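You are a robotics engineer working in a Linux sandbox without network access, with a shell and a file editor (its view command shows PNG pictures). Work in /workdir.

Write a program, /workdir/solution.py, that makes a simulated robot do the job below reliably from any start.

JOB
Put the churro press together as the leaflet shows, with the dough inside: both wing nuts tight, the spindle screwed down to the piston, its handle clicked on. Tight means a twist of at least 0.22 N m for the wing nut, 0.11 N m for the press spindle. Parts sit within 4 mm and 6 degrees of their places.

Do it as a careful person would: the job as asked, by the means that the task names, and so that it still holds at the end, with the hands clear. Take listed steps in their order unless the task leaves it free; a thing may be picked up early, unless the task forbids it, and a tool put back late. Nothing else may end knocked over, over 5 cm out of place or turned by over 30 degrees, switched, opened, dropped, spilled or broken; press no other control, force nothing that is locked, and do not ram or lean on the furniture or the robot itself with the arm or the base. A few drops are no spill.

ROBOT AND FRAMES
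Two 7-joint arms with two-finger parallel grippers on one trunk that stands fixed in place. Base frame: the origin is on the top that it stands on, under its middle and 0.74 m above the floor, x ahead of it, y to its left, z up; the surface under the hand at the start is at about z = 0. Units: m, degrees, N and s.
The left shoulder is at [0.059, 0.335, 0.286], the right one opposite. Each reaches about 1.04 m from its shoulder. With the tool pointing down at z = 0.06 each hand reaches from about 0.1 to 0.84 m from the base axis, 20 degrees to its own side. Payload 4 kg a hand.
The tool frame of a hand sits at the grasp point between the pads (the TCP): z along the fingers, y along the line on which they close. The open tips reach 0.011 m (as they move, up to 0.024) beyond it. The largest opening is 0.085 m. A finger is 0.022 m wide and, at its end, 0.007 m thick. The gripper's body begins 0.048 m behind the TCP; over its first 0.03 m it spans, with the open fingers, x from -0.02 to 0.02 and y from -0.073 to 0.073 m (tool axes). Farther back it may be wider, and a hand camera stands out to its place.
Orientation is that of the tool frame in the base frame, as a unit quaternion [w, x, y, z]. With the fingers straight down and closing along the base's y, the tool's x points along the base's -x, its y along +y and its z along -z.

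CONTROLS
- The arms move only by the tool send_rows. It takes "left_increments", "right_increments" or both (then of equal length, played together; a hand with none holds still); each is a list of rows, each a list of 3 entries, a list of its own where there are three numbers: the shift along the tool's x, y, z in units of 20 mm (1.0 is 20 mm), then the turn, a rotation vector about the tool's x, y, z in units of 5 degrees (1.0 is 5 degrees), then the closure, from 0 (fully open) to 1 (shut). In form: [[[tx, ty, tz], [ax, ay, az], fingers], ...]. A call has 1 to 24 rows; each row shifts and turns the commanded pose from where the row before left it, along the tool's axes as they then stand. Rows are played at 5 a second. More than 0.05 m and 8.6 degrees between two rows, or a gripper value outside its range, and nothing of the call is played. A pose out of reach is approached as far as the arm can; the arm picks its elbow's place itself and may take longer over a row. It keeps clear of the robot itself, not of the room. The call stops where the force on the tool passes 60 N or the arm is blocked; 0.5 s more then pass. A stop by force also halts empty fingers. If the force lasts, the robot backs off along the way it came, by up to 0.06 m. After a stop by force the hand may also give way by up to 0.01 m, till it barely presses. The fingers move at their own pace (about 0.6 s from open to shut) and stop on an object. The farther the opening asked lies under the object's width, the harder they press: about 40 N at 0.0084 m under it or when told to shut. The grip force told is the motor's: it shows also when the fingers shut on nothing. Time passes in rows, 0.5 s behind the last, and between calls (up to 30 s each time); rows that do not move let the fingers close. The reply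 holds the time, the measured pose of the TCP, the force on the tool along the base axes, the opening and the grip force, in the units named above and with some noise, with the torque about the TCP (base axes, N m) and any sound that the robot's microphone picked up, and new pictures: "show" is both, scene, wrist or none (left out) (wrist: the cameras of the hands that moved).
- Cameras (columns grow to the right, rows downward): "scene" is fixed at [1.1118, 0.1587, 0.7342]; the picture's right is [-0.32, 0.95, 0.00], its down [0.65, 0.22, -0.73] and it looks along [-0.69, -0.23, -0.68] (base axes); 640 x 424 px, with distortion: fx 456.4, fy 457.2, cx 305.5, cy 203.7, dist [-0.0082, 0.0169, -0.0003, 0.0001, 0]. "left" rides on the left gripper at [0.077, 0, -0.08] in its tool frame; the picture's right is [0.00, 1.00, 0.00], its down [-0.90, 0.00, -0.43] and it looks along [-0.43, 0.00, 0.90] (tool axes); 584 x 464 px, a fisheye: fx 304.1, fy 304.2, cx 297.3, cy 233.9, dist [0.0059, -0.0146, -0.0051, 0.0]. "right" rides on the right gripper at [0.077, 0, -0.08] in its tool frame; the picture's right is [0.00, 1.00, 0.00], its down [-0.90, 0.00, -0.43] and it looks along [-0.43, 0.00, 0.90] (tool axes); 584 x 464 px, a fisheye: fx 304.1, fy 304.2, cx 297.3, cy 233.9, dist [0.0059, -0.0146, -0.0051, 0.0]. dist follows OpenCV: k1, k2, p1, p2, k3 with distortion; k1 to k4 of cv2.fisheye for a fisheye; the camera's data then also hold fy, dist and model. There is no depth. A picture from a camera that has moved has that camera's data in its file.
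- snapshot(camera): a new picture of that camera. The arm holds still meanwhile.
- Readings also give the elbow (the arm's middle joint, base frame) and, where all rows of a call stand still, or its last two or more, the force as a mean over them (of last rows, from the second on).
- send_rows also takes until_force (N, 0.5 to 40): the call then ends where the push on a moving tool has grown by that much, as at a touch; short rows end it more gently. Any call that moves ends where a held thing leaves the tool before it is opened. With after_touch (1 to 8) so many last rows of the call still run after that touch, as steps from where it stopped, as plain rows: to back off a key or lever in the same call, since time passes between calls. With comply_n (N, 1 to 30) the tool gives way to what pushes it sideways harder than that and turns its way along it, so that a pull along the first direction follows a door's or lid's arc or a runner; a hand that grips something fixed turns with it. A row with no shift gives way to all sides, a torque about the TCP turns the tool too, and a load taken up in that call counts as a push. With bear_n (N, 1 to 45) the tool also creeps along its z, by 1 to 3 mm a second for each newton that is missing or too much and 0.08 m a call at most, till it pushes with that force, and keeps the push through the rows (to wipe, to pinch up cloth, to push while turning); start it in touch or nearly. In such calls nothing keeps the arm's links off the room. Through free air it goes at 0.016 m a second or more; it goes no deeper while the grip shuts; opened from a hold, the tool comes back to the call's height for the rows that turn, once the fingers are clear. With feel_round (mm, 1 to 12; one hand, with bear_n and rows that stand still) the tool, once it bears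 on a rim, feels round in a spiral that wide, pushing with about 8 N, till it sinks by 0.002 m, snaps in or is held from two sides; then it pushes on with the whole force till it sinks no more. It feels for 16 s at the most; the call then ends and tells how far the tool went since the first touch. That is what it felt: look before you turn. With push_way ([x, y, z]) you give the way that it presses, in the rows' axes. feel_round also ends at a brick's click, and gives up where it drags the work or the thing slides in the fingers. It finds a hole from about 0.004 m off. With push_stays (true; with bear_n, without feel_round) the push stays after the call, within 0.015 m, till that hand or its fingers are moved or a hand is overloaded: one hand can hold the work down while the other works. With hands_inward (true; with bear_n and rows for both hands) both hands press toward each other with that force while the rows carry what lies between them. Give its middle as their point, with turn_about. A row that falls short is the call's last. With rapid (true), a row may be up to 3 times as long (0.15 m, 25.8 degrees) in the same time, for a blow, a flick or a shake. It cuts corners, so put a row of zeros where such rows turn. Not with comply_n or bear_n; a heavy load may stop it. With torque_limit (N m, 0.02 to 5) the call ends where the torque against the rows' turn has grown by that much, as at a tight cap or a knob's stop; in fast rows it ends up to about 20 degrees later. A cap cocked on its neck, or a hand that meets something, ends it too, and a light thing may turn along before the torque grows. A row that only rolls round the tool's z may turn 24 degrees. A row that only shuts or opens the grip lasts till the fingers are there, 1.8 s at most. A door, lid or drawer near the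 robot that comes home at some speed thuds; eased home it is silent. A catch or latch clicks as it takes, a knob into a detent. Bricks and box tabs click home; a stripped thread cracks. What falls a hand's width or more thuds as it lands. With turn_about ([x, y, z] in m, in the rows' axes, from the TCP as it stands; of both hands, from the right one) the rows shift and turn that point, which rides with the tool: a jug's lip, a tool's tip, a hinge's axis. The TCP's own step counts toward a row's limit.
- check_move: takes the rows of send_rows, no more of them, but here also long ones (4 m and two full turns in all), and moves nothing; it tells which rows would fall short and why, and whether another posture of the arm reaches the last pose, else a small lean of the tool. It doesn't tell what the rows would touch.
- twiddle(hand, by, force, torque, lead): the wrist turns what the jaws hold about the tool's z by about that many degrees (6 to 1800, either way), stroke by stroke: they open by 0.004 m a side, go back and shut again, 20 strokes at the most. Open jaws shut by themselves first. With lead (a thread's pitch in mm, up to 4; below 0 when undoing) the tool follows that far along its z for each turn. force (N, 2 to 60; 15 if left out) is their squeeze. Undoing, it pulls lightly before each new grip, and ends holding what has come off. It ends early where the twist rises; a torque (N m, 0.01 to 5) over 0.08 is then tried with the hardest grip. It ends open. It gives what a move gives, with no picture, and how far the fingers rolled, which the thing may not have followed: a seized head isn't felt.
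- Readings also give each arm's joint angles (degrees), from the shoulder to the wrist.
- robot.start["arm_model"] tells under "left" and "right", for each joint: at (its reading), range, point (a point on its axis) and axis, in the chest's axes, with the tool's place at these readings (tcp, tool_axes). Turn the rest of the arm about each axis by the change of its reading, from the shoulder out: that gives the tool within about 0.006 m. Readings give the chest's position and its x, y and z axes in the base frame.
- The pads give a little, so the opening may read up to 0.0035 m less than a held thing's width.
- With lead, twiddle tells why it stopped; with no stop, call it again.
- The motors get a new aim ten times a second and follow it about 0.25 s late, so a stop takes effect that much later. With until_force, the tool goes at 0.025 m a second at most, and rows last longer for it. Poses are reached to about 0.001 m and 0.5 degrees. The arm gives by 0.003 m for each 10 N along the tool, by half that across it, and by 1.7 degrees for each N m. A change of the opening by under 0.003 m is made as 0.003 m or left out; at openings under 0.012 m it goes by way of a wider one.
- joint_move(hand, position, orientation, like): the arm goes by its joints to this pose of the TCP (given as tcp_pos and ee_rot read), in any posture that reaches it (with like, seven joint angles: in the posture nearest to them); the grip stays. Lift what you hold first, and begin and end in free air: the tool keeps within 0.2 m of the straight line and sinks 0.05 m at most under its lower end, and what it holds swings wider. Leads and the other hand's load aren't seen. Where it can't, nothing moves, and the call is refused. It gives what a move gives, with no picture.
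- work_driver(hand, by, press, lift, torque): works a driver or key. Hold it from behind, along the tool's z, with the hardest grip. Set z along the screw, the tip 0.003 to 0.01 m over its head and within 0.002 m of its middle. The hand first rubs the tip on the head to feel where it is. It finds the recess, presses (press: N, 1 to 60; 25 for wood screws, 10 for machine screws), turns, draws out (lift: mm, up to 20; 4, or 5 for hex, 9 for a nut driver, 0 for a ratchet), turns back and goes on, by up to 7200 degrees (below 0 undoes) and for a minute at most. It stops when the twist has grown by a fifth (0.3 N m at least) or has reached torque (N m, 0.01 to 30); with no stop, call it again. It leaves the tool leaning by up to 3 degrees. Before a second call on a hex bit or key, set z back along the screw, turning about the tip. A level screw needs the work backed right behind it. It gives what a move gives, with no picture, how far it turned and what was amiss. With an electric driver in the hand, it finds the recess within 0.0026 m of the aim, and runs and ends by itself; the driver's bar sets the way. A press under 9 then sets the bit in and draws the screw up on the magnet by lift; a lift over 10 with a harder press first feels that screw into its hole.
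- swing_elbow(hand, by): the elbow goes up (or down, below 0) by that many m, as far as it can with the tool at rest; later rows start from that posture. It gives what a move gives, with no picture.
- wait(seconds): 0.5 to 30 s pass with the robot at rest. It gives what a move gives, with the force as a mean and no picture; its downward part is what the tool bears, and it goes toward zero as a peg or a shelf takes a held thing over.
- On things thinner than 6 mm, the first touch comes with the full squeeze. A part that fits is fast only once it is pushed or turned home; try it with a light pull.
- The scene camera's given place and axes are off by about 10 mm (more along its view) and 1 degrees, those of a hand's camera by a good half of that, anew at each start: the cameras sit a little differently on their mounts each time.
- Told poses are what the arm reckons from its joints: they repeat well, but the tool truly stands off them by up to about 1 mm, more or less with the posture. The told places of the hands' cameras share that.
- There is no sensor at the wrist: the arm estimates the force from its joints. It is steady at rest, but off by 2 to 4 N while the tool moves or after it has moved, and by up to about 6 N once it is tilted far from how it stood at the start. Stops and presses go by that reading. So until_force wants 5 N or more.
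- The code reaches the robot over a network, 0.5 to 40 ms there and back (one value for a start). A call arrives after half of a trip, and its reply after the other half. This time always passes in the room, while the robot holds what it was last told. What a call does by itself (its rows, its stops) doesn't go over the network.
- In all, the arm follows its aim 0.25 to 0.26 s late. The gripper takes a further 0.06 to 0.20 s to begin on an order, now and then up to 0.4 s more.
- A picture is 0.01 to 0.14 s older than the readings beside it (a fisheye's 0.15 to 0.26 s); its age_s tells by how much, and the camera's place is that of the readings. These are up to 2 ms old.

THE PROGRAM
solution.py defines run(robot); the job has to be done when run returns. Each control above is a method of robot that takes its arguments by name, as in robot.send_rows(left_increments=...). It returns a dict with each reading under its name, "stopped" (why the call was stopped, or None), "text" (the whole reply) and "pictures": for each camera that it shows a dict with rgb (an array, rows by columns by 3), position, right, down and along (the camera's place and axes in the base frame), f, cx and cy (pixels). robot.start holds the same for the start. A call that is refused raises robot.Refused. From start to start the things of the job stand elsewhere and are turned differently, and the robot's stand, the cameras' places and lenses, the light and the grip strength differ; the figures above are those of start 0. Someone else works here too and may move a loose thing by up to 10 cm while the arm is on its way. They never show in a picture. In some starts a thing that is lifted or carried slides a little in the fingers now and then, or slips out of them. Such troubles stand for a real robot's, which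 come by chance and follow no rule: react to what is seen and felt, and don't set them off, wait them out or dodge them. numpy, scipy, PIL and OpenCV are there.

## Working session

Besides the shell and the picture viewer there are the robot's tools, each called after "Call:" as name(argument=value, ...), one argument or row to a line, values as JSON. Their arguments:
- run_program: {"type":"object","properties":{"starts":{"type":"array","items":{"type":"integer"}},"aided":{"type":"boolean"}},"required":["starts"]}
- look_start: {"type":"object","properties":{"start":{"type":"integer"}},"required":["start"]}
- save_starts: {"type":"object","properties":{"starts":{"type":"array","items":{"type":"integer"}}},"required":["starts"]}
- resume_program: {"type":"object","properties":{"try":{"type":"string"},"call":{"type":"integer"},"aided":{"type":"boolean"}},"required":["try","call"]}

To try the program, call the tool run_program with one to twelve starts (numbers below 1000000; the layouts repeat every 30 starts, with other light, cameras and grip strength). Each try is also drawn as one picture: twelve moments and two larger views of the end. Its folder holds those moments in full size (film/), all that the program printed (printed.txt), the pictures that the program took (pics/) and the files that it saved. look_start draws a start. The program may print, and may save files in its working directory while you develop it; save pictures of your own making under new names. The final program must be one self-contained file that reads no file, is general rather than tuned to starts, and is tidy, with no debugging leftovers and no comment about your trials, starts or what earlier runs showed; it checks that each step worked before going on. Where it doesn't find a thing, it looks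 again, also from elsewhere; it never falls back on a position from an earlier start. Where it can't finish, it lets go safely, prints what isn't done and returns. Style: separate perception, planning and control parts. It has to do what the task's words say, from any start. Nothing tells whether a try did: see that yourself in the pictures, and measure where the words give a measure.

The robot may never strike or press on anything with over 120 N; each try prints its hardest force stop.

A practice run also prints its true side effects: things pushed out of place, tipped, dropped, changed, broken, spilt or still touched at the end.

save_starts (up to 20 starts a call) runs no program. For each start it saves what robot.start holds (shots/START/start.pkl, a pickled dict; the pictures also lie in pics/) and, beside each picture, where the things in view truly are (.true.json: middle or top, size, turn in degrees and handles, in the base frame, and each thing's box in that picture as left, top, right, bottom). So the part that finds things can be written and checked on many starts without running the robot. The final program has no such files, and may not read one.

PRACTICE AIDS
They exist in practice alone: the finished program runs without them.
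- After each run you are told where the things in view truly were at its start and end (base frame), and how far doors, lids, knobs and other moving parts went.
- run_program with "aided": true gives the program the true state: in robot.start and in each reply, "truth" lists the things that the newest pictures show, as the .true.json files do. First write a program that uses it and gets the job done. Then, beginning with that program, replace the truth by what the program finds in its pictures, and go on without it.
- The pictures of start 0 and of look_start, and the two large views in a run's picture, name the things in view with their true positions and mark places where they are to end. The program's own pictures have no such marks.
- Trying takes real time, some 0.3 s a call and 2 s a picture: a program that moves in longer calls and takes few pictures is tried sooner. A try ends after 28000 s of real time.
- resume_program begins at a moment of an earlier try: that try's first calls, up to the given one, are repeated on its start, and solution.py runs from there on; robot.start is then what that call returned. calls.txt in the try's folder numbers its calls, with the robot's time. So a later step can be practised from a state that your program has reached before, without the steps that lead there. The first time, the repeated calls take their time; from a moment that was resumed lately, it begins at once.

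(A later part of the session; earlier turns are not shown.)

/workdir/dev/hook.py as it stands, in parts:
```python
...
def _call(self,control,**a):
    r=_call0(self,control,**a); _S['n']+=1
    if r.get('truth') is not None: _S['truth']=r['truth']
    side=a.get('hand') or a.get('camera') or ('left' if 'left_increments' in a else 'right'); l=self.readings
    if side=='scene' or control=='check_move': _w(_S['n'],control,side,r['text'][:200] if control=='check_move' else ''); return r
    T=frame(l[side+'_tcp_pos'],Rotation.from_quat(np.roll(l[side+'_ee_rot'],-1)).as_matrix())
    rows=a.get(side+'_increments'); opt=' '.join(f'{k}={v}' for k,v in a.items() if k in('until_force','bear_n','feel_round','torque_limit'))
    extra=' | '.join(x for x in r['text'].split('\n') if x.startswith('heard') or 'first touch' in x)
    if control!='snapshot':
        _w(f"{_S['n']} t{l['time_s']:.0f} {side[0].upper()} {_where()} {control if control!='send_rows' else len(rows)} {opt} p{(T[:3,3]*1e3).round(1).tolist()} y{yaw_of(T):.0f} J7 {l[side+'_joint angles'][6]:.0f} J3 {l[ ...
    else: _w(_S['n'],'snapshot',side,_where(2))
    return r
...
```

```bash
cd /workdir; sed -n 470,880p runs/021_start3/log.txt | grep -E "twist|fit |>>>|hand\)|lower|press" | grep -v survey.search | sed -E 's/ J3 [-0-9]+ e[0-9.]+//; s/torque_limit/tl/; s/stopped in row//; s/.play//; s/ twist.rest 1 / tw/' | cut -c1-150
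```

```text
320 t500 L tw p[536.5, 89.7, 218.2] y83 J7 43 F[-4.7, -1.8, -1.0] T0.18 g15.6/37.7  
325 t511 L tw p[536.2, 90.0, 217.5] y83 J7 43 F[-0.7, 1.6, -0.6] T0.17 g15.6/37.7  
330 t520 L tw p[536.4, 89.7, 216.5] y83 J7 43 F[-3.6, -2.0, 0.5] T0.19 g15.6/37.4  
335 t527 L tw p[536.2, 89.4, 216.9] y-142 J7 -30 F[-2.1, 1.4, 0.5] T-0.04 g15.6/38.0  
337 t530 L tw p[536.2, 89.5, 216.7] y173 J7 10 F[1.1, -0.4, 0.0] T0.06 g15.6/38.1  
339 t532 L tw p[536.4, 89.8, 216.5] y128 J7 50 F[0.9, -0.4, 0.7] T-0.01 g15.6/37.1  
340 t534 L screw.roll_by 6 tl=0.35 p[536.5, 90.4, 216.3] y92 J7 82 F[-0.3, 1.4, -0.8] T-0.03 g15.6/37.7  6 (left hand): the torque grew by the amount 
341 t534 L tw p[536.5, 90.4, 216.3] y92 J7 82 F[-0.7, 1.6, -0.7] T-0.04 g15.6/38.0  
342 t536 L screw.roll_by 2 tl=0.35 p[536.5, 90.3, 216.3] y87 J7 86 F[0.5, 1.0, -0.6] T-0.05 g16.1/37.8  2 (left hand): the torque grew by the amount a
343 t536 L tw p[536.5, 90.3, 216.3] y87 J7 86 F[1.1, 0.7, -0.9] T-0.06 g15.6/37.6  
344 t537 L screw.roll_by 1 tl=0.35 p[536.5, 90.0, 216.3] y86 J7 87 F[1.2, 0.0, -1.8] T0.06 g16.1/38.3  1 (left hand): the torque grew by the amount as
345 t538 L tw p[536.5, 90.0, 216.3] y86 J7 86 F[1.0, -0.4, -1.7] T0.14 g16.1/37.5  
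349 t544 L screw.roll_by 6 tl=0.35 p[536.3, 90.0, 218.0] y-96 J7 -72 F[-1.2, 1.0, -2.1] T-0.18 g15.6/37.2  2 (left hand): the torque grew by the amoun
350 t545 L tw p[536.3, 90.0, 218.0] y-96 J7 -72 F[-1.3, 1.6, -1.8] T-0.19 g15.6/37.7  
351 t546 L screw.roll_by 7 tl=0.35 p[536.3, 89.8, 218.0] y-101 J7 -68 F[0.4, 1.2, -0.8] T-0.09 g15.6/37.8  3 (left hand): the torque grew by the amoun
352 t547 L tw p[536.3, 89.8, 218.0] y-100 J7 -68 F[0.9, 1.3, -0.6] T-0.1 g15.6/38.0  
353 t548 L screw.roll_by 7 tl=0.35 p[536.3, 89.4, 218.2] y-104 J7 -65 F[0.5, -0.5, -0.4] T0.08 g16.1/37.8  3 (left hand): the torque grew by the amoun
354 t548 L tw p[536.3, 89.4, 218.2] y-104 J7 -65 F[0.1, -0.8, -0.5] T0.11 g16.1/37.7  
355 t549 L screw.roll_by 7 tl=0.35 p[536.4, 90.0, 217.9] y-106 J7 -64 F[-0.8, 1.3, -0.4] T0.08 g16.1/37.8  2 (left hand): the torque grew by the amoun
356 t550 L tw p[536.4, 90.0, 217.9] y-106 J7 -64 F[-0.8, 1.5, 0.7] T0.11 g16.1/37.9  
357 t551 L screw.roll_by 7 tl=0.35 p[536.2, 89.5, 217.9] y-108 J7 -62 F[-0.3, -0.6, -0.8] T0.06 g16.1/38.1  2 (left hand): the torque grew by the amou
358 t552 L tw p[536.2, 89.5, 217.9] y-108 J7 -62 F[-0.6, -1.2, -0.7] T0.07 g16.1/38.1  
359 t552 L screw.roll_by 7 tl=0.35 p[536.4, 89.9, 217.9] y-110 J7 -61 F[-0.3, 0.3, 0.1] T0.01 g16.1/37.6  2 (left hand): the torque grew by the amount
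360 t553 L tw p[536.4, 89.9, 217.9] y-110 J7 -61 F[-0.3, 0.6, 0.1] T0.03 g16.1/37.9  
361 t554 L screw.roll_by 7 tl=0.35 p[536.4, 90.0, 217.8] y-112 J7 -59 F[-0.6, 1.6, 0.0] T0.01 g16.1/37.3  2 (left hand): the torque grew by the amount
362 t555 L tw p[536.4, 90.0, 217.8] y-112 J7 -59 F[-0.7, 1.8, -0.5] T0.04 g16.1/37.8  
363 t556 L screw.roll_by 7 tl=0.35 p[536.4, 89.9, 217.8] y-114 J7 -58 F[-2.5, 2.0, -0.9] T-0.02 g16.1/37.5  2 (left hand): the torque grew by the amou
364 t556 L tw p[536.4, 89.9, 217.8] y-114 J7 -58 F[-2.7, 2.1, -0.9] T0.06 g16.1/37.4  
365 t557 L screw.roll_by 7 tl=0.35 p[536.2, 89.5, 217.7] y-116 J7 -56 F[-0.7, 1.7, -0.4] T0.08 g16.1/37.8  2 (left hand): the torque grew by the amoun
366 t558 L tw p[536.2, 89.5, 217.7] y-116 J7 -56 F[-0.4, 1.3, -0.3] T0.05 g16.1/37.6  
367 t559 L screw.roll_by 7 tl=0.35 p[536.3, 89.7, 217.7] y-116 J7 -56 F[-1.0, 1.3, -0.4] T0.2 g16.1/37.2  2 (left hand): the torque grew by the amount
368 t560 L tw p[536.3, 89.7, 217.7] y-116 J7 -56 F[-1.2, 1.6, -0.3] T0.38 g16.1/37.2  
370 t561 L tw p[536.3, 89.8, 217.6] y-120 J7 -53 F[-2.1, -0.2, -0.6] T0.65 g16.7/37.9  
374 snapshot left look_at_press.look
      fit see_stand.fitted stand q0.96 at[542.0, 33.7, -0.1] h-85.2 tilt0.2 moved[0.8, -0.3, -0.1] err[-0.1, -0.9] z-0.1 yaw-1.2 ttilt0
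      fit confirm.see_part nut q0.55 at[536.6, 88.6, 191.7] h-121.5 tilt0.2 moved[1.3, 1.8, -0.0] err[0.6, -1.3] z-0.3 yaw-30.5 ttilt0
>>>> second wing nut: done
      fit fit_part.take spindle q0.81 at[454.0, 353.8, 4.3] h-0.0 tilt0.0 moved[-0.1, 0.3, 0.4] err[1.0, -0.2] z0.3 yaw0.0 ttilt0
381 t575 L take.lower 9 until_force=8 p[453.2, 354.0, 73.0] y-120 J7 -30 F[-0.2, 0.5, -0.2] T0.06 g53.7/0.1  
      fit take.see_load spindle q0.71 at[454.6, 352.7, 4.7] h-120.0 tilt0.1 moved[0.7, 1.2, 0.4] err[1.7, -0.3] z0.7 yaw0.0 ttilt1
      fit take.see_load spindle q0.80 at[453.6, 352.2, 4.6] h-120.0 tilt1.2 moved[1.6, 0.5, 0.4] err[1.3, -0.5] z0.6 yaw0.0 ttilt1
385 snapshot left look_at_press.look
      fit see_stand.fitted stand q0.87 at[543.1, 34.9, 0.1] h-85.2 tilt0.1 moved[-1.1, 1.2, 0.1] err[1.0, -0.3] z0.1 yaw-1.2 ttilt0
      fit line_up.see_load spindle q0.65 at[542.0, 36.0, 234.4] h154.9 tilt0.2 moved[-0.7, -1.3, -0.0] err[1.1, -0.9] z0.4 yaw0.0 ttilt1
      fit line_up.see_load spindle q0.75 at[542.3, 38.0, 233.6] h154.9 tilt1.6 moved[-0.2, -3.3, -0.9] err[0.9, 0.2] z-0.4 yaw0.0 ttilt1
      fit line_up.see_part crossbar q0.91 at[544.0, 35.2, 178.4] h94.6 tilt0.1 moved[0.6, -1.9, -0.3] err[1.0, 0.2] z0.4 yaw-1.4 ttilt0
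388 snapshot left look_at_press.look
      fit see_stand.fitted stand q0.80 at[543.1, 34.9, 0.1] h-85.2 tilt0.1 moved[-0.0, 0.0, 0.1] err[1.0, -0.3] z0.1 yaw-1.2 ttilt0
      fit line_up.see_load spindle q0.69 at[543.7, 34.5, 204.6] h155.0 tilt0.2 moved[-0.4, -0.2, 0.2] err[0.8, -0.5] z0.6 yaw0.0 ttilt1
      fit line_up.see_load spindle q0.73 at[543.2, 35.8, 204.4] h155.0 tilt1.2 moved[0.6, -1.2, -0.1] err[0.5, 0.1] z0.4 yaw0.0 ttilt1
      fit line_up.see_part crossbar q0.76 at[544.2, 35.1, 179.0] h94.6 tilt0.1 moved[-0.2, -0.2, 0.6] err[1.2, 0.0] z1.0 yaw-1.4 ttilt0
390 t586 L put_in.lower 6 until_force=7 p[543.2, 34.9, 255.6] y155 J7 -1 F[-1.9, 0.4, 0.3] T0.29 g29.3/36.3  6 (left hand): the force on the tool chan
392 t589 L tw p[542.7, 34.7, 255.2] y78 J7 51 F[-1.8, -0.5, -0.3] T0.2 g29.3/36.5  
397 t598 L tw p[542.9, 35.2, 254.5] y78 J7 41 F[-5.7, -0.3, -0.5] T0.02 g29.3/37.9  
402 t608 L tw p[542.8, 35.5, 253.2] y78 J7 41 F[-5.7, -0.2, 0.0] T0.07 g29.3/38.0  
407 t618 L tw p[543.2, 35.7, 252.6] y78 J7 41 F[-5.9, 1.2, -1.1] T0.12 g29.3/38.0  
412 t628 L tw p[543.1, 35.5, 251.8] y78 J7 41 F[-4.3, -2.3, 0.7] T0.07 g29.3/37.2  
417 t636 L tw p[543.1, 35.2, 251.2] y78 J7 41 F[-4.7, -0.8, -0.5] T0.03 g29.3/37.7  
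422 t645 L tw p[543.0, 35.6, 250.3] y78 J7 41 F[-4.8, -0.9, 0.0] T0.04 g29.3/37.8  
427 t654 L tw p[543.0, 35.5, 249.4] y78 J7 41 F[-4.3, -0.5, 0.9] T0.12 g29.3/38.4  
432 t663 L tw p[543.0, 35.3, 248.9] y78 J7 41 F[-7.1, 2.4, -1.2] T0.03 g29.3/37.3  
437 t673 L tw p[543.0, 35.3, 247.6] y78 J7 41 F[-5.0, -0.9, 0.7] T0.21 g29.3/38.0  
442 t682 L tw p[542.9, 34.3, 247.2] y78 J7 41 F[-4.9, -2.3, -0.1] T0.12 g29.3/38.1  
447 t692 L tw p[543.3, 35.3, 246.7] y-147 J7 -40 F[-1.1, -2.1, -1.8] T0.05 g29.3/37.1  
449 t695 L tw p[543.3, 35.1, 246.5] y168 J7 1 F[-0.5, -1.5, 0.0] T0.03 g29.3/37.7  
451 t697 L tw p[543.0, 34.9, 246.3] y123 J7 42 F[-0.7, 1.5, -1.8] T0.0 g29.3/37.9  
453 t700 L tw p[542.8, 34.9, 246.1] y78 J7 82 F[-1.3, 0.7, -2.4] T0.06 g29.3/37.7  
458 t709 L tw p[542.6, 34.8, 246.9] y-147 J7 -39 F[-4.6, 0.2, 0.1] T0.05 g29.3/37.6  
460 t712 L tw p[542.5, 35.1, 246.4] y168 J7 2 F[-3.4, -0.7, 0.1] T0.18 g29.3/38.0  
461 t713 L screw.roll_by 6 tl=0.35 p[543.3, 34.9, 246.7] y147 J7 22 F[-1.3, 0.4, 0.6] T0.07 g29.7/38.4  5 (left hand): the torque grew by the amount a
462 t714 L tw p[543.2, 34.9, 246.7] y147 J7 22 F[-0.6, 0.4, 0.5] T-0.01 g29.7/37.3  
463 t717 L screw.roll_by 7 tl=0.35 p[543.1, 34.5, 246.5] y103 J7 60 F[-1.5, 0.4, -0.3] T-0.01 g29.3/38.5  7 (left hand): the torque grew by the amount
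464 t718 L tw p[543.1, 34.5, 246.5] y103 J7 60 F[-1.1, 0.3, -0.2] T-0.06 g29.3/38.1  
465 t719 L screw.roll_by 4 tl=0.35 p[543.1, 34.7, 246.5] y101 J7 61 F[-0.6, -1.3, -0.1] T-0.14 g29.7/37.9  2 (left hand): the torque grew by the amoun
466 t719 L tw p[543.1, 34.7, 246.5] y102 J7 61 F[-0.4, -1.3, -0.1] T-0.13 g29.7/37.5  
467 t721 L screw.roll_by 4 tl=0.35 p[543.0, 35.0, 246.4] y81 J7 79 F[-0.1, 0.2, 0.0] T-0.01 g29.3/37.7  4 (left hand): the torque grew by the amount a
468 t722 L tw p[543.0, 35.0, 246.4] y81 J7 79 F[-0.3, -0.1, -0.1] T-0.05 g29.3/37.5  
469 t723 L screw.roll_by 1 tl=0.35 p[543.0, 35.1, 246.3] y79 J7 81 F[-0.2, -0.6, 0.1] T0.2 g29.3/37.5  1 (left hand): the torque grew by the amount as
470 t724 L tw p[543.0, 35.1, 246.3] y79 J7 81 F[-0.2, -0.5, 0.0] T0.19 g29.3/38.1  
474 t731 L screw.roll_by 6 tl=0.35 p[543.0, 35.6, 246.4] y-101 J7 -80 F[-0.4, -0.2, -1.7] T-0.01 g29.7/37.7  2 (left hand): the torque grew by the amo
475 t732 L tw p[543.0, 35.6, 246.4] y-101 J7 -80 F[-0.3, 0.1, -1.7] T-0.04 g29.7/38.1  
476 t733 L screw.roll_by 7 tl=0.35 p[542.4, 34.2, 246.1] y-122 J7 -61 F[-0.1, 1.1, 1.5] T-0.06 g29.3/37.4  4 (left hand): the torque grew by the amoun
477 t734 L tw p[542.4, 34.2, 246.1] y-122 J7 -61 F[-0.2, 0.8, 1.5] T-0.1 g29.3/37.4  
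478 t735 L screw.roll_by 7 tl=0.35 p[542.6, 34.5, 246.0] y-124 J7 -59 F[-0.4, -0.3, -0.2] T-0.12 g29.7/38.0  2 (left hand): the torque grew by the amo
479 t735 L tw p[542.6, 34.5, 246.0] y-124 J7 -59 F[-0.5, -0.5, -0.3] T-0.14 g29.7/38.3  
480 t737 L screw.roll_by 7 tl=0.35 p[543.2, 35.0, 246.1] y-143 J7 -42 F[-2.4, 0.6, 0.3] T-0.12 g29.3/37.5  4 (left hand): the torque grew by the amoun
481 t738 L tw p[543.2, 35.0, 246.1] y-143 J7 -42 F[-2.5, 0.4, 0.4] T-0.14 g29.3/37.2  
482 t739 L screw.roll_by 7 tl=0.35 p[543.7, 35.3, 246.0] y-146 J7 -39 F[-0.6, -0.1, 0.0] T-0.13 g29.7/37.2  3 (left hand): the torque grew by the amou
483 t740 L tw p[543.7, 35.3, 246.0] y-146 J7 -39 F[-0.9, -0.3, 0.0] T-0.17 g29.7/38.0  
484 t741 L screw.roll_by 7 tl=0.35 p[543.5, 35.5, 245.9] y-158 J7 -28 F[0.6, 0.0, -0.5] T-0.11 g29.3/38.3  3 (left hand): the torque grew by the amoun
485 t741 L tw p[543.5, 35.5, 245.9] y-158 J7 -28 F[0.4, 0.2, -0.3] T-0.14 g29.3/38.2  
486 t742 L screw.roll_by 7 tl=0.35 p[543.8, 35.4, 245.8] y-164 J7 -23 F[-0.5, -0.1, 0.4] T-0.03 g29.3/37.7  3 (left hand): the torque grew by the amou
487 t743 L tw p[543.8, 35.4, 245.8] y-164 J7 -23 F[-0.3, -0.1, 0.6] T-0.02 g29.3/37.6  
488 t744 L screw.roll_by 7 tl=0.35 p[543.8, 35.3, 245.8] y-169 J7 -19 F[-0.3, 0.9, 0.2] T-0.11 g29.7/37.6  3 (left hand): the torque grew by the amoun
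489 t745 L tw p[543.8, 35.3, 245.8] y-169 J7 -19 F[-0.7, 0.9, 0.1] T-0.12 g29.7/37.9  
490 t746 L screw.roll_by 7 tl=0.35 p[543.6, 35.0, 245.8] y173 J7 -3 F[-2.0, 0.1, 0.5] T-0.15 g29.3/37.1  4 (left hand): the torque grew by the amount 
491 t747 L tw p[543.5, 35.0, 245.8] y173 J7 -4 F[-1.6, 0.1, 0.0] T-0.13 g29.3/36.7  
492 t748 L screw.roll_by 7 tl=0.35 p[544.0, 34.7, 245.9] y170 J7 -1 F[0.2, 1.3, 0.7] T0.0 g29.7/38.1  2 (left hand): the torque grew by the amount ask
493 t749 L tw p[544.0, 34.7, 245.9] y170 J7 -1 F[0.1, 1.5, 0.9] T0.0 g29.7/37.6  
494 t751 L screw.roll_by 7 tl=0.35 p[543.0, 34.8, 245.7] y149 J7 18 F[-0.4, -1.5, -0.6] T0.03 g29.3/38.1  5 (left hand): the torque grew by the amount
495 t751 L tw p[543.0, 34.8, 245.7] y149 J7 18 F[-0.3, -1.3, -0.7] T0.02 g29.3/37.8  
496 t752 L screw.roll_by 7 tl=0.35 p[542.8, 34.9, 245.6] y146 J7 20 F[0.0, 0.8, 0.3] T-0.11 g29.7/37.5  2 (left hand): the torque grew by the amount a
497 t753 L tw p[542.8, 34.9, 245.6] y146 J7 20 F[-0.1, 0.8, 0.3] T-0.09 g29.7/38.0  
498 t755 L screw.roll_by 7 tl=0.35 p[543.0, 34.8, 245.6] y125 J7 40 F[-0.6, 0.0, -0.7] T-0.03 g29.3/37.3  4 (left hand): the torque grew by the amount
499 t756 L tw p[542.9, 34.8, 245.6] y125 J7 40 F[-0.7, 0.1, -0.8] T-0.04 g29.3/38.2  
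500 t757 L screw.roll_by 7 tl=0.35 p[542.9, 34.7, 245.5] y123 J7 41 F[-0.8, 0.1, 0.5] T-0.09 g29.7/37.8  2 (left hand): the torque grew by the amount 
501 t757 L tw p[542.9, 34.7, 245.5] y123 J7 41 F[-0.8, 0.0, 0.4] T-0.11 g29.7/37.7  
502 t759 L screw.roll_by 7 tl=0.35 p[542.7, 35.1, 245.4] y105 J7 57 F[0.4, 1.0, -0.7] T-0.17 g29.3/37.3  4 (left hand): the torque grew by the amount 
503 t760 L tw p[542.7, 35.1, 245.4] y105 J7 57 F[0.5, 0.9, -0.6] T-0.18 g29.3/37.8  
504 t761 L screw.roll_by 4 tl=0.35 p[542.7, 35.2, 245.4] y101 J7 60 F[0.6, 1.6, -0.6] T-0.11 g29.7/37.7  3 (left hand): the torque grew by the amount 
505 t762 L tw p[542.7, 35.2, 245.4] y101 J7 60 F[0.7, 1.6, -0.6] T-0.16 g29.7/37.3  
506 t762 L screw.roll_by 4 tl=0.35 p[542.9, 35.6, 245.3] y94 J7 66 F[0.8, 1.2, -0.9] T-0.05 g29.7/37.7  3 (left hand): the torque grew by the amount a
507 t763 L tw p[542.9, 35.6, 245.3] y94 J7 66 F[0.7, 1.6, -0.8] T-0.1 g29.7/37.9  
508 t765 L screw.roll_by 3 tl=0.35 p[543.0, 34.8, 245.3] y82 J7 77 F[0.7, -0.6, 0.1] T0.0 g29.3/37.0  3 (left hand): the torque grew by the amount ask
509 t765 L tw p[543.0, 34.8, 245.3] y82 J7 77 F[0.6, -0.6, 0.1] T-0.04 g29.3/37.6  
510 t766 L screw.roll_by 1 tl=0.35 p[543.1, 35.1, 245.3] y80 J7 78 F[0.0, -1.2, 0.6] T0.07 g29.3/37.9  1 (left hand): the torque grew by the amount as
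511 t767 L tw p[543.1, 35.1, 245.3] y80 J7 78 F[0.0, -1.2, 0.5] T0.07 g29.3/37.5  
515 t774 L screw.roll_by 6 tl=0.35 p[543.1, 35.3, 245.0] y-102 J7 -80 F[1.2, 0.8, 0.9] T-0.12 g29.7/38.0  2 (left hand): the torque grew by the amount
516 t774 L tw p[543.1, 35.3, 245.0] y-102 J7 -80 F[1.5, 0.4, 1.0] T-0.11 g29.7/37.8  
517 t776 L screw.roll_by 7 tl=0.35 p[543.0, 34.8, 245.0] y-118 J7 -64 F[-1.0, 0.6, -1.0] T-0.08 g28.8/37.3  4 (left hand): the torque grew by the amou
518 t777 L tw p[543.0, 34.8, 245.0] y-118 J7 -64 F[-1.1, 0.2, -1.0] T-0.1 g28.8/38.2  
519 t778 L screw.roll_by 7 tl=0.35 p[543.2, 35.5, 245.1] y-122 J7 -61 F[-1.0, 1.1, 0.1] T-0.03 g29.3/38.2  3 (left hand): the torque grew by the amoun
520 t778 L tw p[543.2, 35.5, 245.1] y-122 J7 -61 F[-0.8, 1.0, 0.1] T-0.06 g29.3/37.6  
521 t779 L screw.roll_by 6 tl=0.35 p[543.5, 35.8, 245.1] y-127 J7 -57 F[-0.9, 0.9, -0.7] T-0.16 g29.7/37.8  3 (left hand): the torque grew by the amou
522 t780 L tw p[543.5, 35.8, 245.1] y-127 J7 -57 F[-1.0, 1.0, -0.6] T-0.18 g29.7/38.1  
523 t781 L screw.roll_by 7 tl=0.35 p[543.7, 35.7, 245.0] y-141 J7 -45 F[-1.0, -0.4, -0.9] T-0.14 g28.8/37.8  3 (left hand): the torque grew by the amo
524 t782 L tw p[543.7, 35.7, 245.0] y-141 J7 -45 F[-1.0, -0.7, -0.8] T-0.16 g28.8/38.1  
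525 t783 L screw.roll_by 7 tl=0.35 p[543.9, 35.7, 245.1] y-144 J7 -42 F[0.4, -0.8, -0.5] T-0.08 g29.7/38.5  3 (left hand): the torque grew by the amou
526 t784 L tw p[543.9, 35.7, 245.1] y-144 J7 -42 F[0.2, -0.7, -0.6] T-0.07 g29.7/37.6  
527 t785 L screw.roll_by 7 tl=0.35 p[543.6, 35.2, 245.0] y-165 J7 -23 F[-0.7, -0.2, -1.0] T0.01 g29.3/38.3  5 (left hand): the torque grew by the amou
528 t786 L tw p[543.6, 35.2, 245.0] y-165 J7 -23 F[-0.8, 0.0, -0.9] T0.0 g29.3/38.6  
529 t787 L screw.roll_by 7 tl=0.35 p[543.5, 35.1, 244.9] y-170 J7 -19 F[0.0, 0.2, -1.6] T-0.01 g29.7/37.6  3 (left hand): the torque grew by the amoun
530 t788 L tw p[543.5, 35.1, 244.9] y-170 J7 -19 F[-0.5, 0.2, -1.4] T-0.03 g29.7/38.1  
531 t790 L screw.roll_by 7 tl=0.35 p[543.5, 34.9, 244.8] y171 J7 -2 F[-3.1, -0.8, -0.2] T-0.1 g29.3/38.0  4 (left hand): the torque grew by the amount
532 t790 L tw p[543.5, 34.9, 244.8] y171 J7 -2 F[-3.1, -0.5, -0.2] T-0.13 g29.3/37.8  
< truncated lines 136-160 >
... grew by the amount
561 t821 L tw p[543.3, 35.6, 245.0] y-125 J7 -59 F[1.0, 1.6, -0.3] T-0.1 g29.7/37.8  
562 t823 L screw.roll_by 7 tl=0.35 p[543.1, 35.1, 244.9] y-144 J7 -41 F[0.4, 0.5, 0.8] T-0.13 g29.3/37.8  4 (left hand): the torque grew by the amount
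563 t824 L tw p[543.1, 35.1, 244.9] y-144 J7 -41 F[0.5, 0.5, 0.7] T-0.15 g29.3/37.8  
564 t824 L screw.roll_by 6 tl=0.35 p[543.4, 35.2, 244.9] y-147 J7 -39 F[0.0, -1.3, 0.1] T0.06 g29.7/37.8  2 (left hand): the torque grew by the amount
565 t825 L tw p[543.4, 35.3, 244.9] y-147 J7 -39 F[-0.2, -1.4, 0.0] T0.06 g29.7/38.0  
566 t827 L screw.roll_by 7 tl=0.35 p[543.3, 35.1, 244.8] y-164 J7 -23 F[-0.4, 0.8, -1.5] T-0.08 g29.3/37.5  4 (left hand): the torque grew by the amou
567 t828 L tw p[543.3, 35.1, 244.8] y-164 J7 -23 F[-0.5, 0.7, -1.4] T-0.09 g29.3/38.0  
568 t828 L screw.roll_by 7 tl=0.35 p[543.5, 35.1, 244.8] y-168 J7 -20 F[-1.4, -0.3, -1.0] T-0.13 g29.7/37.5  2 (left hand): the torque grew by the amo
569 t829 L tw p[543.5, 35.1, 244.8] y-168 J7 -20 F[-1.6, -0.5, -1.0] T-0.13 g29.7/38.2  
570 t830 L screw.roll_by 7 tl=0.35 p[543.4, 35.1, 244.6] y-173 J7 -16 F[0.1, -1.0, -0.3] T-0.16 g29.7/38.1  3 (left hand): the torque grew by the amou
571 t831 L tw p[543.4, 35.1, 244.6] y-173 J7 -16 F[-0.5, -0.8, -0.3] T-0.22 g29.7/37.8  
572 t832 L screw.roll_by 7 tl=0.35 p[543.5, 35.1, 244.6] y-179 J7 -10 F[-0.8, -0.8, 0.1] T0.0 g29.3/37.8  3 (left hand): the torque grew by the amount
573 t833 L tw p[543.5, 35.1, 244.6] y-179 J7 -10 F[-1.0, -0.7, 0.2] T-0.02 g29.3/37.8  
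574 t834 L screw.roll_by 7 tl=0.35 p[544.2, 34.7, 244.9] y169 J7 0 F[-1.0, -0.7, 1.3] T-0.07 g29.7/37.6  4 (left hand): the torque grew by the amount 
575 t834 L tw p[544.2, 34.7, 244.9] y169 J7 0 F[-0.9, -0.7, 1.1] T-0.06 g29.7/37.4  
576 t836 L screw.roll_by 7 tl=0.35 p[543.9, 34.4, 244.8] y150 J7 17 F[-1.7, 0.0, -0.2] T-0.09 g29.3/37.8  4 (left hand): the torque grew by the amount
577 t837 L tw p[543.9, 34.4, 244.8] y150 J7 17 F[-1.9, 0.5, -0.2] T-0.14 g29.3/37.8  
578 t838 L screw.roll_by 7 tl=0.35 p[543.9, 34.4, 244.8] y146 J7 20 F[-0.6, 0.1, 0.6] T-0.07 g29.7/37.7  3 (left hand): the torque grew by the amount 
579 t838 L tw p[543.9, 34.4, 244.8] y146 J7 20 F[-0.3, 0.2, 0.7] T-0.1 g29.7/38.1  
580 t840 L screw.roll_by 7 tl=0.35 p[543.5, 34.2, 244.6] y127 J7 37 F[0.4, -0.3, 0.8] T-0.13 g29.3/37.8  4 (left hand): the torque grew by the amount 
581 t841 L tw p[543.5, 34.2, 244.6] y127 J7 37 F[0.5, 0.0, 0.9] T-0.16 g29.3/37.0  
582 t842 L screw.roll_by 7 tl=0.35 p[543.4, 34.3, 244.5] y123 J7 40 F[-0.7, -0.6, 0.5] T-0.05 g29.7/37.9  3 (left hand): the torque grew by the amount
583 t842 L tw p[543.4, 34.3, 244.5] y123 J7 40 F[-0.7, -0.4, 0.5] T-0.07 g29.7/37.5  
584 t844 L screw.roll_by 7 tl=0.35 p[542.9, 34.9, 244.3] y103 J7 58 F[0.4, 2.0, 0.3] T-0.13 g29.7/37.8  5 (left hand): the torque grew by the amount a
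585 t845 L tw p[542.9, 34.9, 244.3] y103 J7 58 F[0.3, 1.8, 0.4] T-0.15 g29.7/37.7  
586 t846 L screw.roll_by 4 tl=0.35 p[542.8, 35.4, 244.2] y97 J7 63 F[-0.3, 1.5, 1.0] T-0.07 g29.7/37.9  3 (left hand): the torque grew by the amount a
587 t847 L tw p[542.8, 35.4, 244.2] y97 J7 63 F[-0.3, 1.6, 1.1] T-0.11 g29.7/38.0  
588 t848 L screw.roll_by 3 tl=0.35 p[542.9, 34.7, 244.2] y82 J7 76 F[-1.2, 1.4, -0.9] T-0.24 g29.3/37.7  3 (left hand): the torque grew by the amount 
589 t849 L tw p[542.9, 34.7, 244.2] y82 J7 76 F[-1.4, 0.9, -1.0] T-0.26 g29.3/37.6  
590 t850 L screw.roll_by 1 tl=0.35 p[542.9, 35.0, 244.2] y80 J7 78 F[-0.9, 0.8, -1.2] T-0.14 g29.3/38.2  1 (left hand): the torque grew by the amount 
591 t851 L tw p[542.9, 35.0, 244.2] y80 J7 78 F[-0.7, 0.8, -1.1] T-0.16 g29.3/37.8  
595 t858 L screw.roll_by 6 tl=0.35 p[542.8, 35.0, 244.9] y-102 J7 -82 F[1.0, -1.4, -0.4] T-0.25 g29.7/38.0  2 (left hand): the torque grew by the amou
596 t858 L tw p[542.8, 35.0, 244.9] y-102 J7 -82 F[1.2, -1.4, -0.4] T-0.25 g29.7/37.6  
597 t860 L screw.roll_by 7 tl=0.35 p[542.8, 35.3, 245.0] y-112 J7 -74 F[0.1, 0.5, -0.2] T-0.08 g29.3/37.6  3 (left hand): the torque grew by the amoun
598 t860 L tw p[542.8, 35.3, 245.0] y-112 J7 -74 F[0.3, 0.6, -0.4] T-0.1 g29.3/37.2  
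599 t861 L screw.roll_by 6 tl=0.35 p[542.8, 35.2, 245.0] y-120 J7 -66 F[-0.8, 0.9, -0.9] T-0.09 g29.3/38.1  3 (left hand): the torque grew by the amou
600 t862 L tw p[542.8, 35.2, 245.0] y-120 J7 -66 F[-0.8, 1.3, -0.7] T-0.09 g29.3/38.3  
601 t863 L screw.roll_by 6 tl=0.35 p[542.8, 35.1, 244.9] y-124 J7 -63 F[-0.3, 2.8, -1.4] T-0.12 g29.7/38.1  2 (left hand): the torque grew by the amou
602 t864 L tw p[542.8, 35.1, 244.9] y-124 J7 -63 F[-0.2, 2.6, -1.2] T-0.12 g29.7/38.1  
603 t865 L screw.roll_by 6 tl=0.35 p[542.5, 34.8, 244.8] y-141 J7 -48 F[-0.7, -1.3, -0.2] T-0.19 g29.3/38.2  3 (left hand): the torque grew by the amo
604 t866 L tw p[542.5, 34.8, 244.8] y-141 J7 -48 F[-0.8, -1.3, -0.1] T-0.21 g29.3/37.3  
605 t867 L screw.roll_by 7 tl=0.35 p[542.9, 35.2, 244.8] y-144 J7 -45 F[1.0, -0.9, 0.2] T-0.23 g29.3/37.7  2 (left hand): the torque grew by the amoun
606 t867 L tw p[542.9, 35.2, 244.8] y-144 J7 -45 F[1.5, -0.6, 0.4] T-0.25 g29.3/37.8  
607 t868 L screw.roll_by 7 tl=0.35 p[542.4, 34.8, 244.7] y-150 J7 -40 F[0.9, 0.8, -0.1] T-0.14 g29.7/37.8  3 (left hand): the torque grew by the amoun
608 t869 L tw p[542.4, 34.8, 244.7] y-150 J7 -40 F[0.8, 0.6, -0.1] T-0.15 g29.7/37.4  
609 t870 L screw.roll_by 7 tl=0.35 p[542.7, 34.9, 244.7] y-166 J7 -26 F[-1.1, -0.5, -1.3] T-0.09 g29.3/38.1  3 (left hand): the torque grew by the amo
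610 t871 L tw p[542.7, 34.9, 244.7] y-166 J7 -26 F[-1.0, -0.6, -1.3] T-0.14 g29.3/37.8  
611 t872 L screw.roll_by 7 tl=0.35 p[542.5, 34.9, 244.6] y-169 J7 -23 F[-0.4, -0.3, -0.6] T-0.07 g29.7/37.6  2 (left hand): the torque grew by the amo
612 t873 L tw p[542.5, 34.9, 244.6] y-169 J7 -23 F[-0.2, -0.3, -0.5] T-0.09 g29.7/38.2  
613 t874 L screw.roll_by 7 tl=0.35 p[542.4, 35.0, 244.6] y173 J7 -8 F[-0.7, 0.8, 0.5] T-0.09 g29.3/37.7  4 (left hand): the torque grew by the amount 
614 t875 L tw p[542.4, 35.0, 244.6] y173 J7 -8 F[-0.8, 0.7, 0.6] T-0.1 g29.3/37.9  
615 t876 L screw.roll_by 7 tl=0.35 p[542.7, 35.0, 244.5] y169 J7 -5 F[-0.9, 0.3, -1.8] T-0.22 g29.7/38.1  3 (left hand): the torque grew by the amount
616 t877 L tw p[542.7, 35.0, 244.5] y169 J7 -5 F[-0.7, 0.3, -1.8] T-0.21 g29.7/37.8  
617 t878 L screw.roll_by 7 tl=0.35 p[542.6, 35.0, 244.5] y163 J7 1 F[0.2, 0.8, 0.1] T-0.13 g29.7/37.9  3 (left hand): the torque grew by the amount as
618 t879 L tw p[542.6, 35.0, 244.5] y163 J7 1 F[0.1, 0.7, 0.1] T-0.16 g29.7/38.1  
619 t880 L screw.roll_by 7 tl=0.35 p[543.0, 34.9, 244.3] y149 J7 14 F[1.1, 0.9, -1.0] T-0.19 g29.3/37.3  3 (left hand): the torque grew by the amount 
620 t881 L tw p[543.0, 34.9, 244.3] y149 J7 13 F[1.1, 0.9, -1.0] T-0.21 g29.3/37.8  
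621 t882 L screw.roll_by 7 tl=0.35 p[543.0, 35.0, 244.3] y147 J7 16 F[-0.1, 1.8, -1.6] T-0.08 g29.7/37.9  2 (left hand): the torque grew by the amount
622 t882 L tw p[543.0, 35.0, 244.3] y147 J7 15 F[0.0, 1.8, -1.7] T-0.08 g29.7/37.7  
623 t883 L screw.roll_by 7 tl=0.35 p[542.6, 35.2, 244.2] y141 J7 21 F[-0.9, 1.0, -1.4] T-0.18 g29.7/38.3  3 (left hand): the torque grew by the amount
624 t884 L tw p[542.6, 35.2, 244.2] y141 J7 21 F[-1.0, 1.1, -1.3] T-0.18 g29.7/37.8  
625 t886 L screw.roll_by 7 tl=0.35 p[543.0, 35.0, 244.2] y125 J7 34 F[-1.3, 1.0, -0.9] T-0.2 g29.3/37.7  3 (left hand): the torque grew by the amount 
626 t886 L tw p[543.0, 35.0, 244.2] y125 J7 34 F[-1.1, 0.6, -0.9] T-0.25 g29.3/37.7  
627 t887 L screw.roll_by 7 tl=0.35 p[542.8, 35.3, 244.2] y123 J7 36 F[-0.2, 0.4, -0.6] T-0.17 g29.7/37.8  2 (left hand): the torque grew by the amount
628 t888 L tw p[542.8, 35.3, 244.2] y123 J7 36 F[0.0, 0.4, -0.6] T-0.18 g29.7/37.6  
629 t889 L screw.roll_by 6 tl=0.35 p[543.0, 34.9, 244.1] y105 J7 52 F[-0.9, 1.4, -0.5] T-0.13 g29.3/37.5  3 (left hand): the torque grew by the amount
630 t890 L tw p[543.0, 34.9, 244.1] y105 J7 52 F[-0.9, 1.6, -0.4] T-0.12 g29.3/38.2  
631 t891 L screw.roll_by 4 tl=0.35 p[543.0, 34.9, 244.0] y102 J7 55 F[-0.6, 1.0, -0.3] T-0.09 g29.7/37.8  2 (left hand): the torque grew by the amount
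632 t892 L tw p[543.0, 34.9, 244.0] y102 J7 55 F[-0.6, 0.8, -0.2] T-0.1 g29.7/37.9  
633 t893 L screw.roll_by 4 tl=0.35 p[542.8, 35.7, 244.2] y94 J7 61 F[-0.7, 0.9, 0.7] T-0.1 g29.7/37.8  3 (left hand): the torque grew by the amount as
634 t893 L tw p[542.8, 35.7, 244.2] y94 J7 61 F[-0.4, 1.2, 0.9] T-0.11 g29.7/37.0  
635 t895 L screw.roll_by 3 tl=0.35 p[542.9, 34.1, 244.3] y82 J7 72 F[-1.7, 3.7, 0.9] T-0.27 g29.3/37.7  3 (left hand): the torque grew by the amount a
636 t896 L tw p[542.9, 34.1, 244.3] y82 J7 72 F[-1.8, 3.7, 0.8] T-0.26 g29.3/37.8  
637 t896 L screw.roll_by 1 tl=0.35 p[542.9, 34.4, 244.3] y80 J7 74 F[-0.6, 1.9, 1.1] T-0.16 g29.3/37.6  1 (left hand): the torque grew by the amount a
638 t897 L tw p[542.9, 34.4, 244.3] y80 J7 74 F[-0.4, 2.0, 1.2] T-0.18 g29.3/37.7  
642 t904 L screw.roll_by 6 tl=0.35 p[543.0, 35.7, 245.0] y-101 J7 -81 F[-1.1, 1.2, -0.5] T0.0 g29.7/37.9  2 (left hand): the torque grew by the amount
643 t905 L tw p[543.0, 35.7, 245.0] y-101 J7 -81 F[-1.1, 1.3, -0.3] T-0.03 g29.7/37.6  
644 t907 L screw.roll_by 7 tl=0.35 p[543.0, 35.4, 244.8] y-124 J7 -60 F[-1.0, 2.0, 0.9] T-0.23 g29.7/37.6  5 (left hand): the torque grew by the amoun
645 t908 L tw p[543.0, 35.4, 244.8] y-124 J7 -60 F[-1.4, 1.6, 1.0] T-0.25 g29.7/37.7  
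646 t908 L screw.roll_by 7 tl=0.35 p[543.2, 35.6, 244.8] y-129 J7 -56 F[-0.5, -0.1, -0.9] T-0.14 g29.7/37.5  3 (left hand): the torque grew by the amo
647 t909 L tw p[543.2, 35.6, 244.8] y-129 J7 -56 F[-0.6, -0.5, -1.0] T-0.18 g29.7/37.9  
648 t911 L screw.roll_by 7 tl=0.35 p[543.3, 35.5, 244.8] y-143 J7 -43 F[-0.9, -0.8, -0.7] T-0.05 g29.3/37.7  3 (left hand): the torque grew by the amo
649 t911 L tw p[543.3, 35.5, 244.8] y-143 J7 -43 F[-1.1, -0.6, -0.7] T-0.11 g29.3/37.7  
650 t912 L screw.roll_by 7 tl=0.35 p[543.4, 35.5, 244.7] y-147 J7 -40 F[-1.4, 1.7, 0.1] T-0.14 g29.7/37.6  3 (left hand): the torque grew by the amoun
651 t913 L tw p[543.4, 35.5, 244.7] y-147 J7 -40 F[-1.7, 1.2, 0.1] T-0.18 g29.7/38.0  
652 t915 L screw.roll_by 7 tl=0.35 p[543.4, 35.3, 244.7] y-164 J7 -25 F[0.7, -1.1, -0.2] T-0.21 g28.8/37.1  4 (left hand): the torque grew by the amou
653 t915 L tw p[543.4, 35.3, 244.7] y-164 J7 -25 F[0.7, -1.0, -0.2] T-0.23 g28.8/37.2  
654 t916 L screw.roll_by 7 tl=0.35 p[543.7, 35.3, 244.7] y-167 J7 -23 F[1.0, -0.7, 0.4] T-0.16 g29.7/37.8  2 (left hand): the torque grew by the amoun
655 t917 L tw p[543.7, 35.4, 244.7] y-167 J7 -23 F[1.2, -0.8, 0.5] T-0.17 g29.7/38.0  
656 t918 L screw.roll_by 7 tl=0.35 p[543.3, 35.2, 244.6] y-175 J7 -15 F[-1.5, -0.3, 0.4] T-0.26 g29.7/37.9  3 (left hand): the torque grew by the amou
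657 t919 L tw p[543.3, 35.2, 244.6] y-175 J7 -15 F[-2.0, -0.4, 0.5] T-0.26 g29.7/38.0  
658 t920 L screw.roll_by 7 tl=0.35 p[543.9, 35.0, 244.6] y173 J7 -5 F[-1.4, -0.2, -0.1] T-0.09 g29.3/37.5  3 (left hand): the torque grew by the amoun
659 t921 L tw p[543.9, 35.0, 244.6] y173 J7 -5 F[-1.5, 0.1, 0.0] T-0.14 g29.3/37.5  
660 t922 L screw.roll_by 7 tl=0.35 p[544.0, 34.9, 244.8] y169 J7 -2 F[-1.3, 0.5, -1.1] T-0.03 g29.7/37.8  3 (left hand): the torque grew by the amount
661 t922 L tw p[544.0, 34.9, 244.8] y169 J7 -2 F[-1.2, 0.3, -1.1] T-0.06 g29.7/37.4  
662 t924 L screw.roll_by 7 tl=0.35 p[543.7, 34.6, 244.7] y149 J7 16 F[-0.6, 1.0, -0.6] T-0.19 g29.3/37.2  5 (left hand): the torque grew by the amount
663 t925 L tw p[543.7, 34.6, 244.8] y149 J7 16 F[-0.4, 0.9, -0.6] T-0.19 g29.3/37.0  
>>>> spindle: it does not get tight
668 snapshot left look_at_press.look
      fit see_stand.fitted stand q0.99 at[543.1, 34.7, -0.7] h-85.3 tilt0.1 moved[0.3, -0.0, -0.7] err[1.1, -0.2] z-0.7 yaw-1.3 ttilt0
      fit grip_on_press.see_part spindle q0.64 at[545.8, 38.1, 185.8] h154.8 tilt0.1 moved[-0.1, -3.7, 0.0] err[2.8, 3.1] z9.8 yaw0.0 ttilt0
669 t933 L grip_on_press.follow 3  p[545.7, 38.1, 286.0] y-101 J7 -86 F[-0.5, 0.9, -0.8] T0.14 g53.2/0.0  
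670 t936 L grip_on_press.lower 9 until_force=8 p[546.1, 38.0, 254.8] y-101 J7 -84 F[-1.5, 0.1, 0.1] T0.12 g53.2/0.1  
672 t938 L screw.roll_by 8 tl=0.35 p[545.6, 39.3, 254.7] y-122 J7 -70 F[0.2, -0.1, -0.2] T-0.27 g29.7/37.7  2 (left hand): the torque grew by the amou
673 t939 L tw p[545.6, 39.3, 254.7] y-122 J7 -70 F[0.1, -0.7, -0.3] T-0.25 g29.7/37.8  
674 t940 L screw.roll_by 7 tl=0.35 p[547.1, 38.0, 254.9] y-145 J7 -54 F[-2.8, -0.3, 0.4] T-0.05 g29.7/38.3  3 (left hand): the torque grew by the amou
675 t941 L tw p[547.1, 38.0, 254.9] y-145 J7 -54 F[-2.9, -0.4, 0.4] T-0.06 g29.7/37.6  
676 t942 L screw.roll_by 6 tl=0.35 p[550.4, 34.5, 255.3] y-169 J7 -38 F[-0.1, -2.5, 0.1] T-0.11 g29.3/37.0  3 (left hand): the torque grew by the amou
677 t943 L tw p[550.4, 34.5, 255.3] y-169 J7 -38 F[0.0, -2.6, 0.0] T-0.07 g29.3/37.1  
678 t945 L screw.roll_by 5 tl=0.35 p[554.5, 29.6, 257.9] y133 J7 1 F[5.0, -7.6, -3.0] T0.02 g0.0/31.0  3 (left hand): the held thing left the tool; th
>>>> spindle: it slipped out of the fingers
683 snapshot left look_at_press.look
      fit see_stand.fitted stand q0.92 at[538.7, 32.6, -0.4] h-88.2 tilt0.1 moved[1.7, -4.5, -0.4] err[0.8, -0.2] z-0.4 yaw-0.2 ttilt0
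      fit grip_on_press.see_part spindle q0.59 at[541.8, 37.9, 185.9] h151.9 tilt0.1 moved[0.7, -1.7, -0.2] err[2.9, 4.9] z9.9 yaw0.0 ttilt0
684 t954 L grip_on_press.follow 3  p[542.0, 37.2, 286.1] y-102 J7 -113 F[-0.4, 1.5, -0.3] T0.07 g53.7/0.0  
685 t957 L grip_on_press.lower 9 until_force=8 p[541.9, 37.2, 254.7] y-102 J7 -113 F[-0.6, 0.8, 0.0] T0.05 g53.7/0.0  
687 t959 L screw.roll_by 8 tl=0.35 p[540.6, 37.5, 255.1] y-110 J7 -106 F[-2.0, 0.2, 0.0] T-0.12 g29.3/37.6  2 (left hand): the torque grew by the amou
688 t960 L tw p[540.6, 37.5, 255.1] y-110 J7 -106 F[-1.1, 1.8, -0.1] T-0.08 g29.3/37.4  
689 t961 L screw.roll_by 8 tl=0.35 p[540.8, 35.4, 255.2] y-124 J7 -94 F[-0.8, 0.2, 0.8] T-0.12 g29.7/37.6  2 (left hand): the torque grew by the amoun
690 t961 L tw p[540.8, 35.5, 255.2] y-124 J7 -94 F[-1.8, -0.9, 0.8] T-0.12 g29.7/37.3  
691 t963 L screw.roll_by 7 tl=0.35 p[545.1, 37.0, 255.1] y-147 J7 -74 F[-1.8, -0.1, -0.9] T-0.21 g29.3/37.7  2 (left hand): the torque grew by the amo
692 t963 L tw p[545.1, 37.0, 255.1] y-147 J7 -74 F[-0.9, 0.1, -0.8] T-0.22 g29.3/37.6  
693 t964 L screw.roll_by 6 tl=0.35 p[545.2, 36.3, 255.4] y-150 J7 -72 F[-0.8, -1.6, 0.5] T-0.21 g29.7/37.9  1 (left hand): the torque grew by the amou
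694 t965 L tw p[545.2, 36.3, 255.4] y-150 J7 -72 F[-2.1, -1.8, 0.7] T-0.23 g29.7/37.8  
695 t966 L screw.roll_by 6 tl=0.35 p[547.2, 35.5, 255.2] y-161 J7 -62 F[0.6, -0.6, -1.4] T0.07 g29.3/38.0  2 (left hand): the torque grew by the amoun
696 t967 L tw p[547.2, 35.5, 255.2] y-161 J7 -62 F[0.5, -0.6, -1.4] T0.05 g29.3/37.8  
697 t969 L screw.roll_by 6 tl=0.35 p[549.5, 29.0, 257.6] y145 J7 -14 F[6.3, -7.6, -2.7] T0.24 g0.0/27.3  3 (left hand): the held thing left the tool; 
>>>> spindle: it slipped out of the fingers
```

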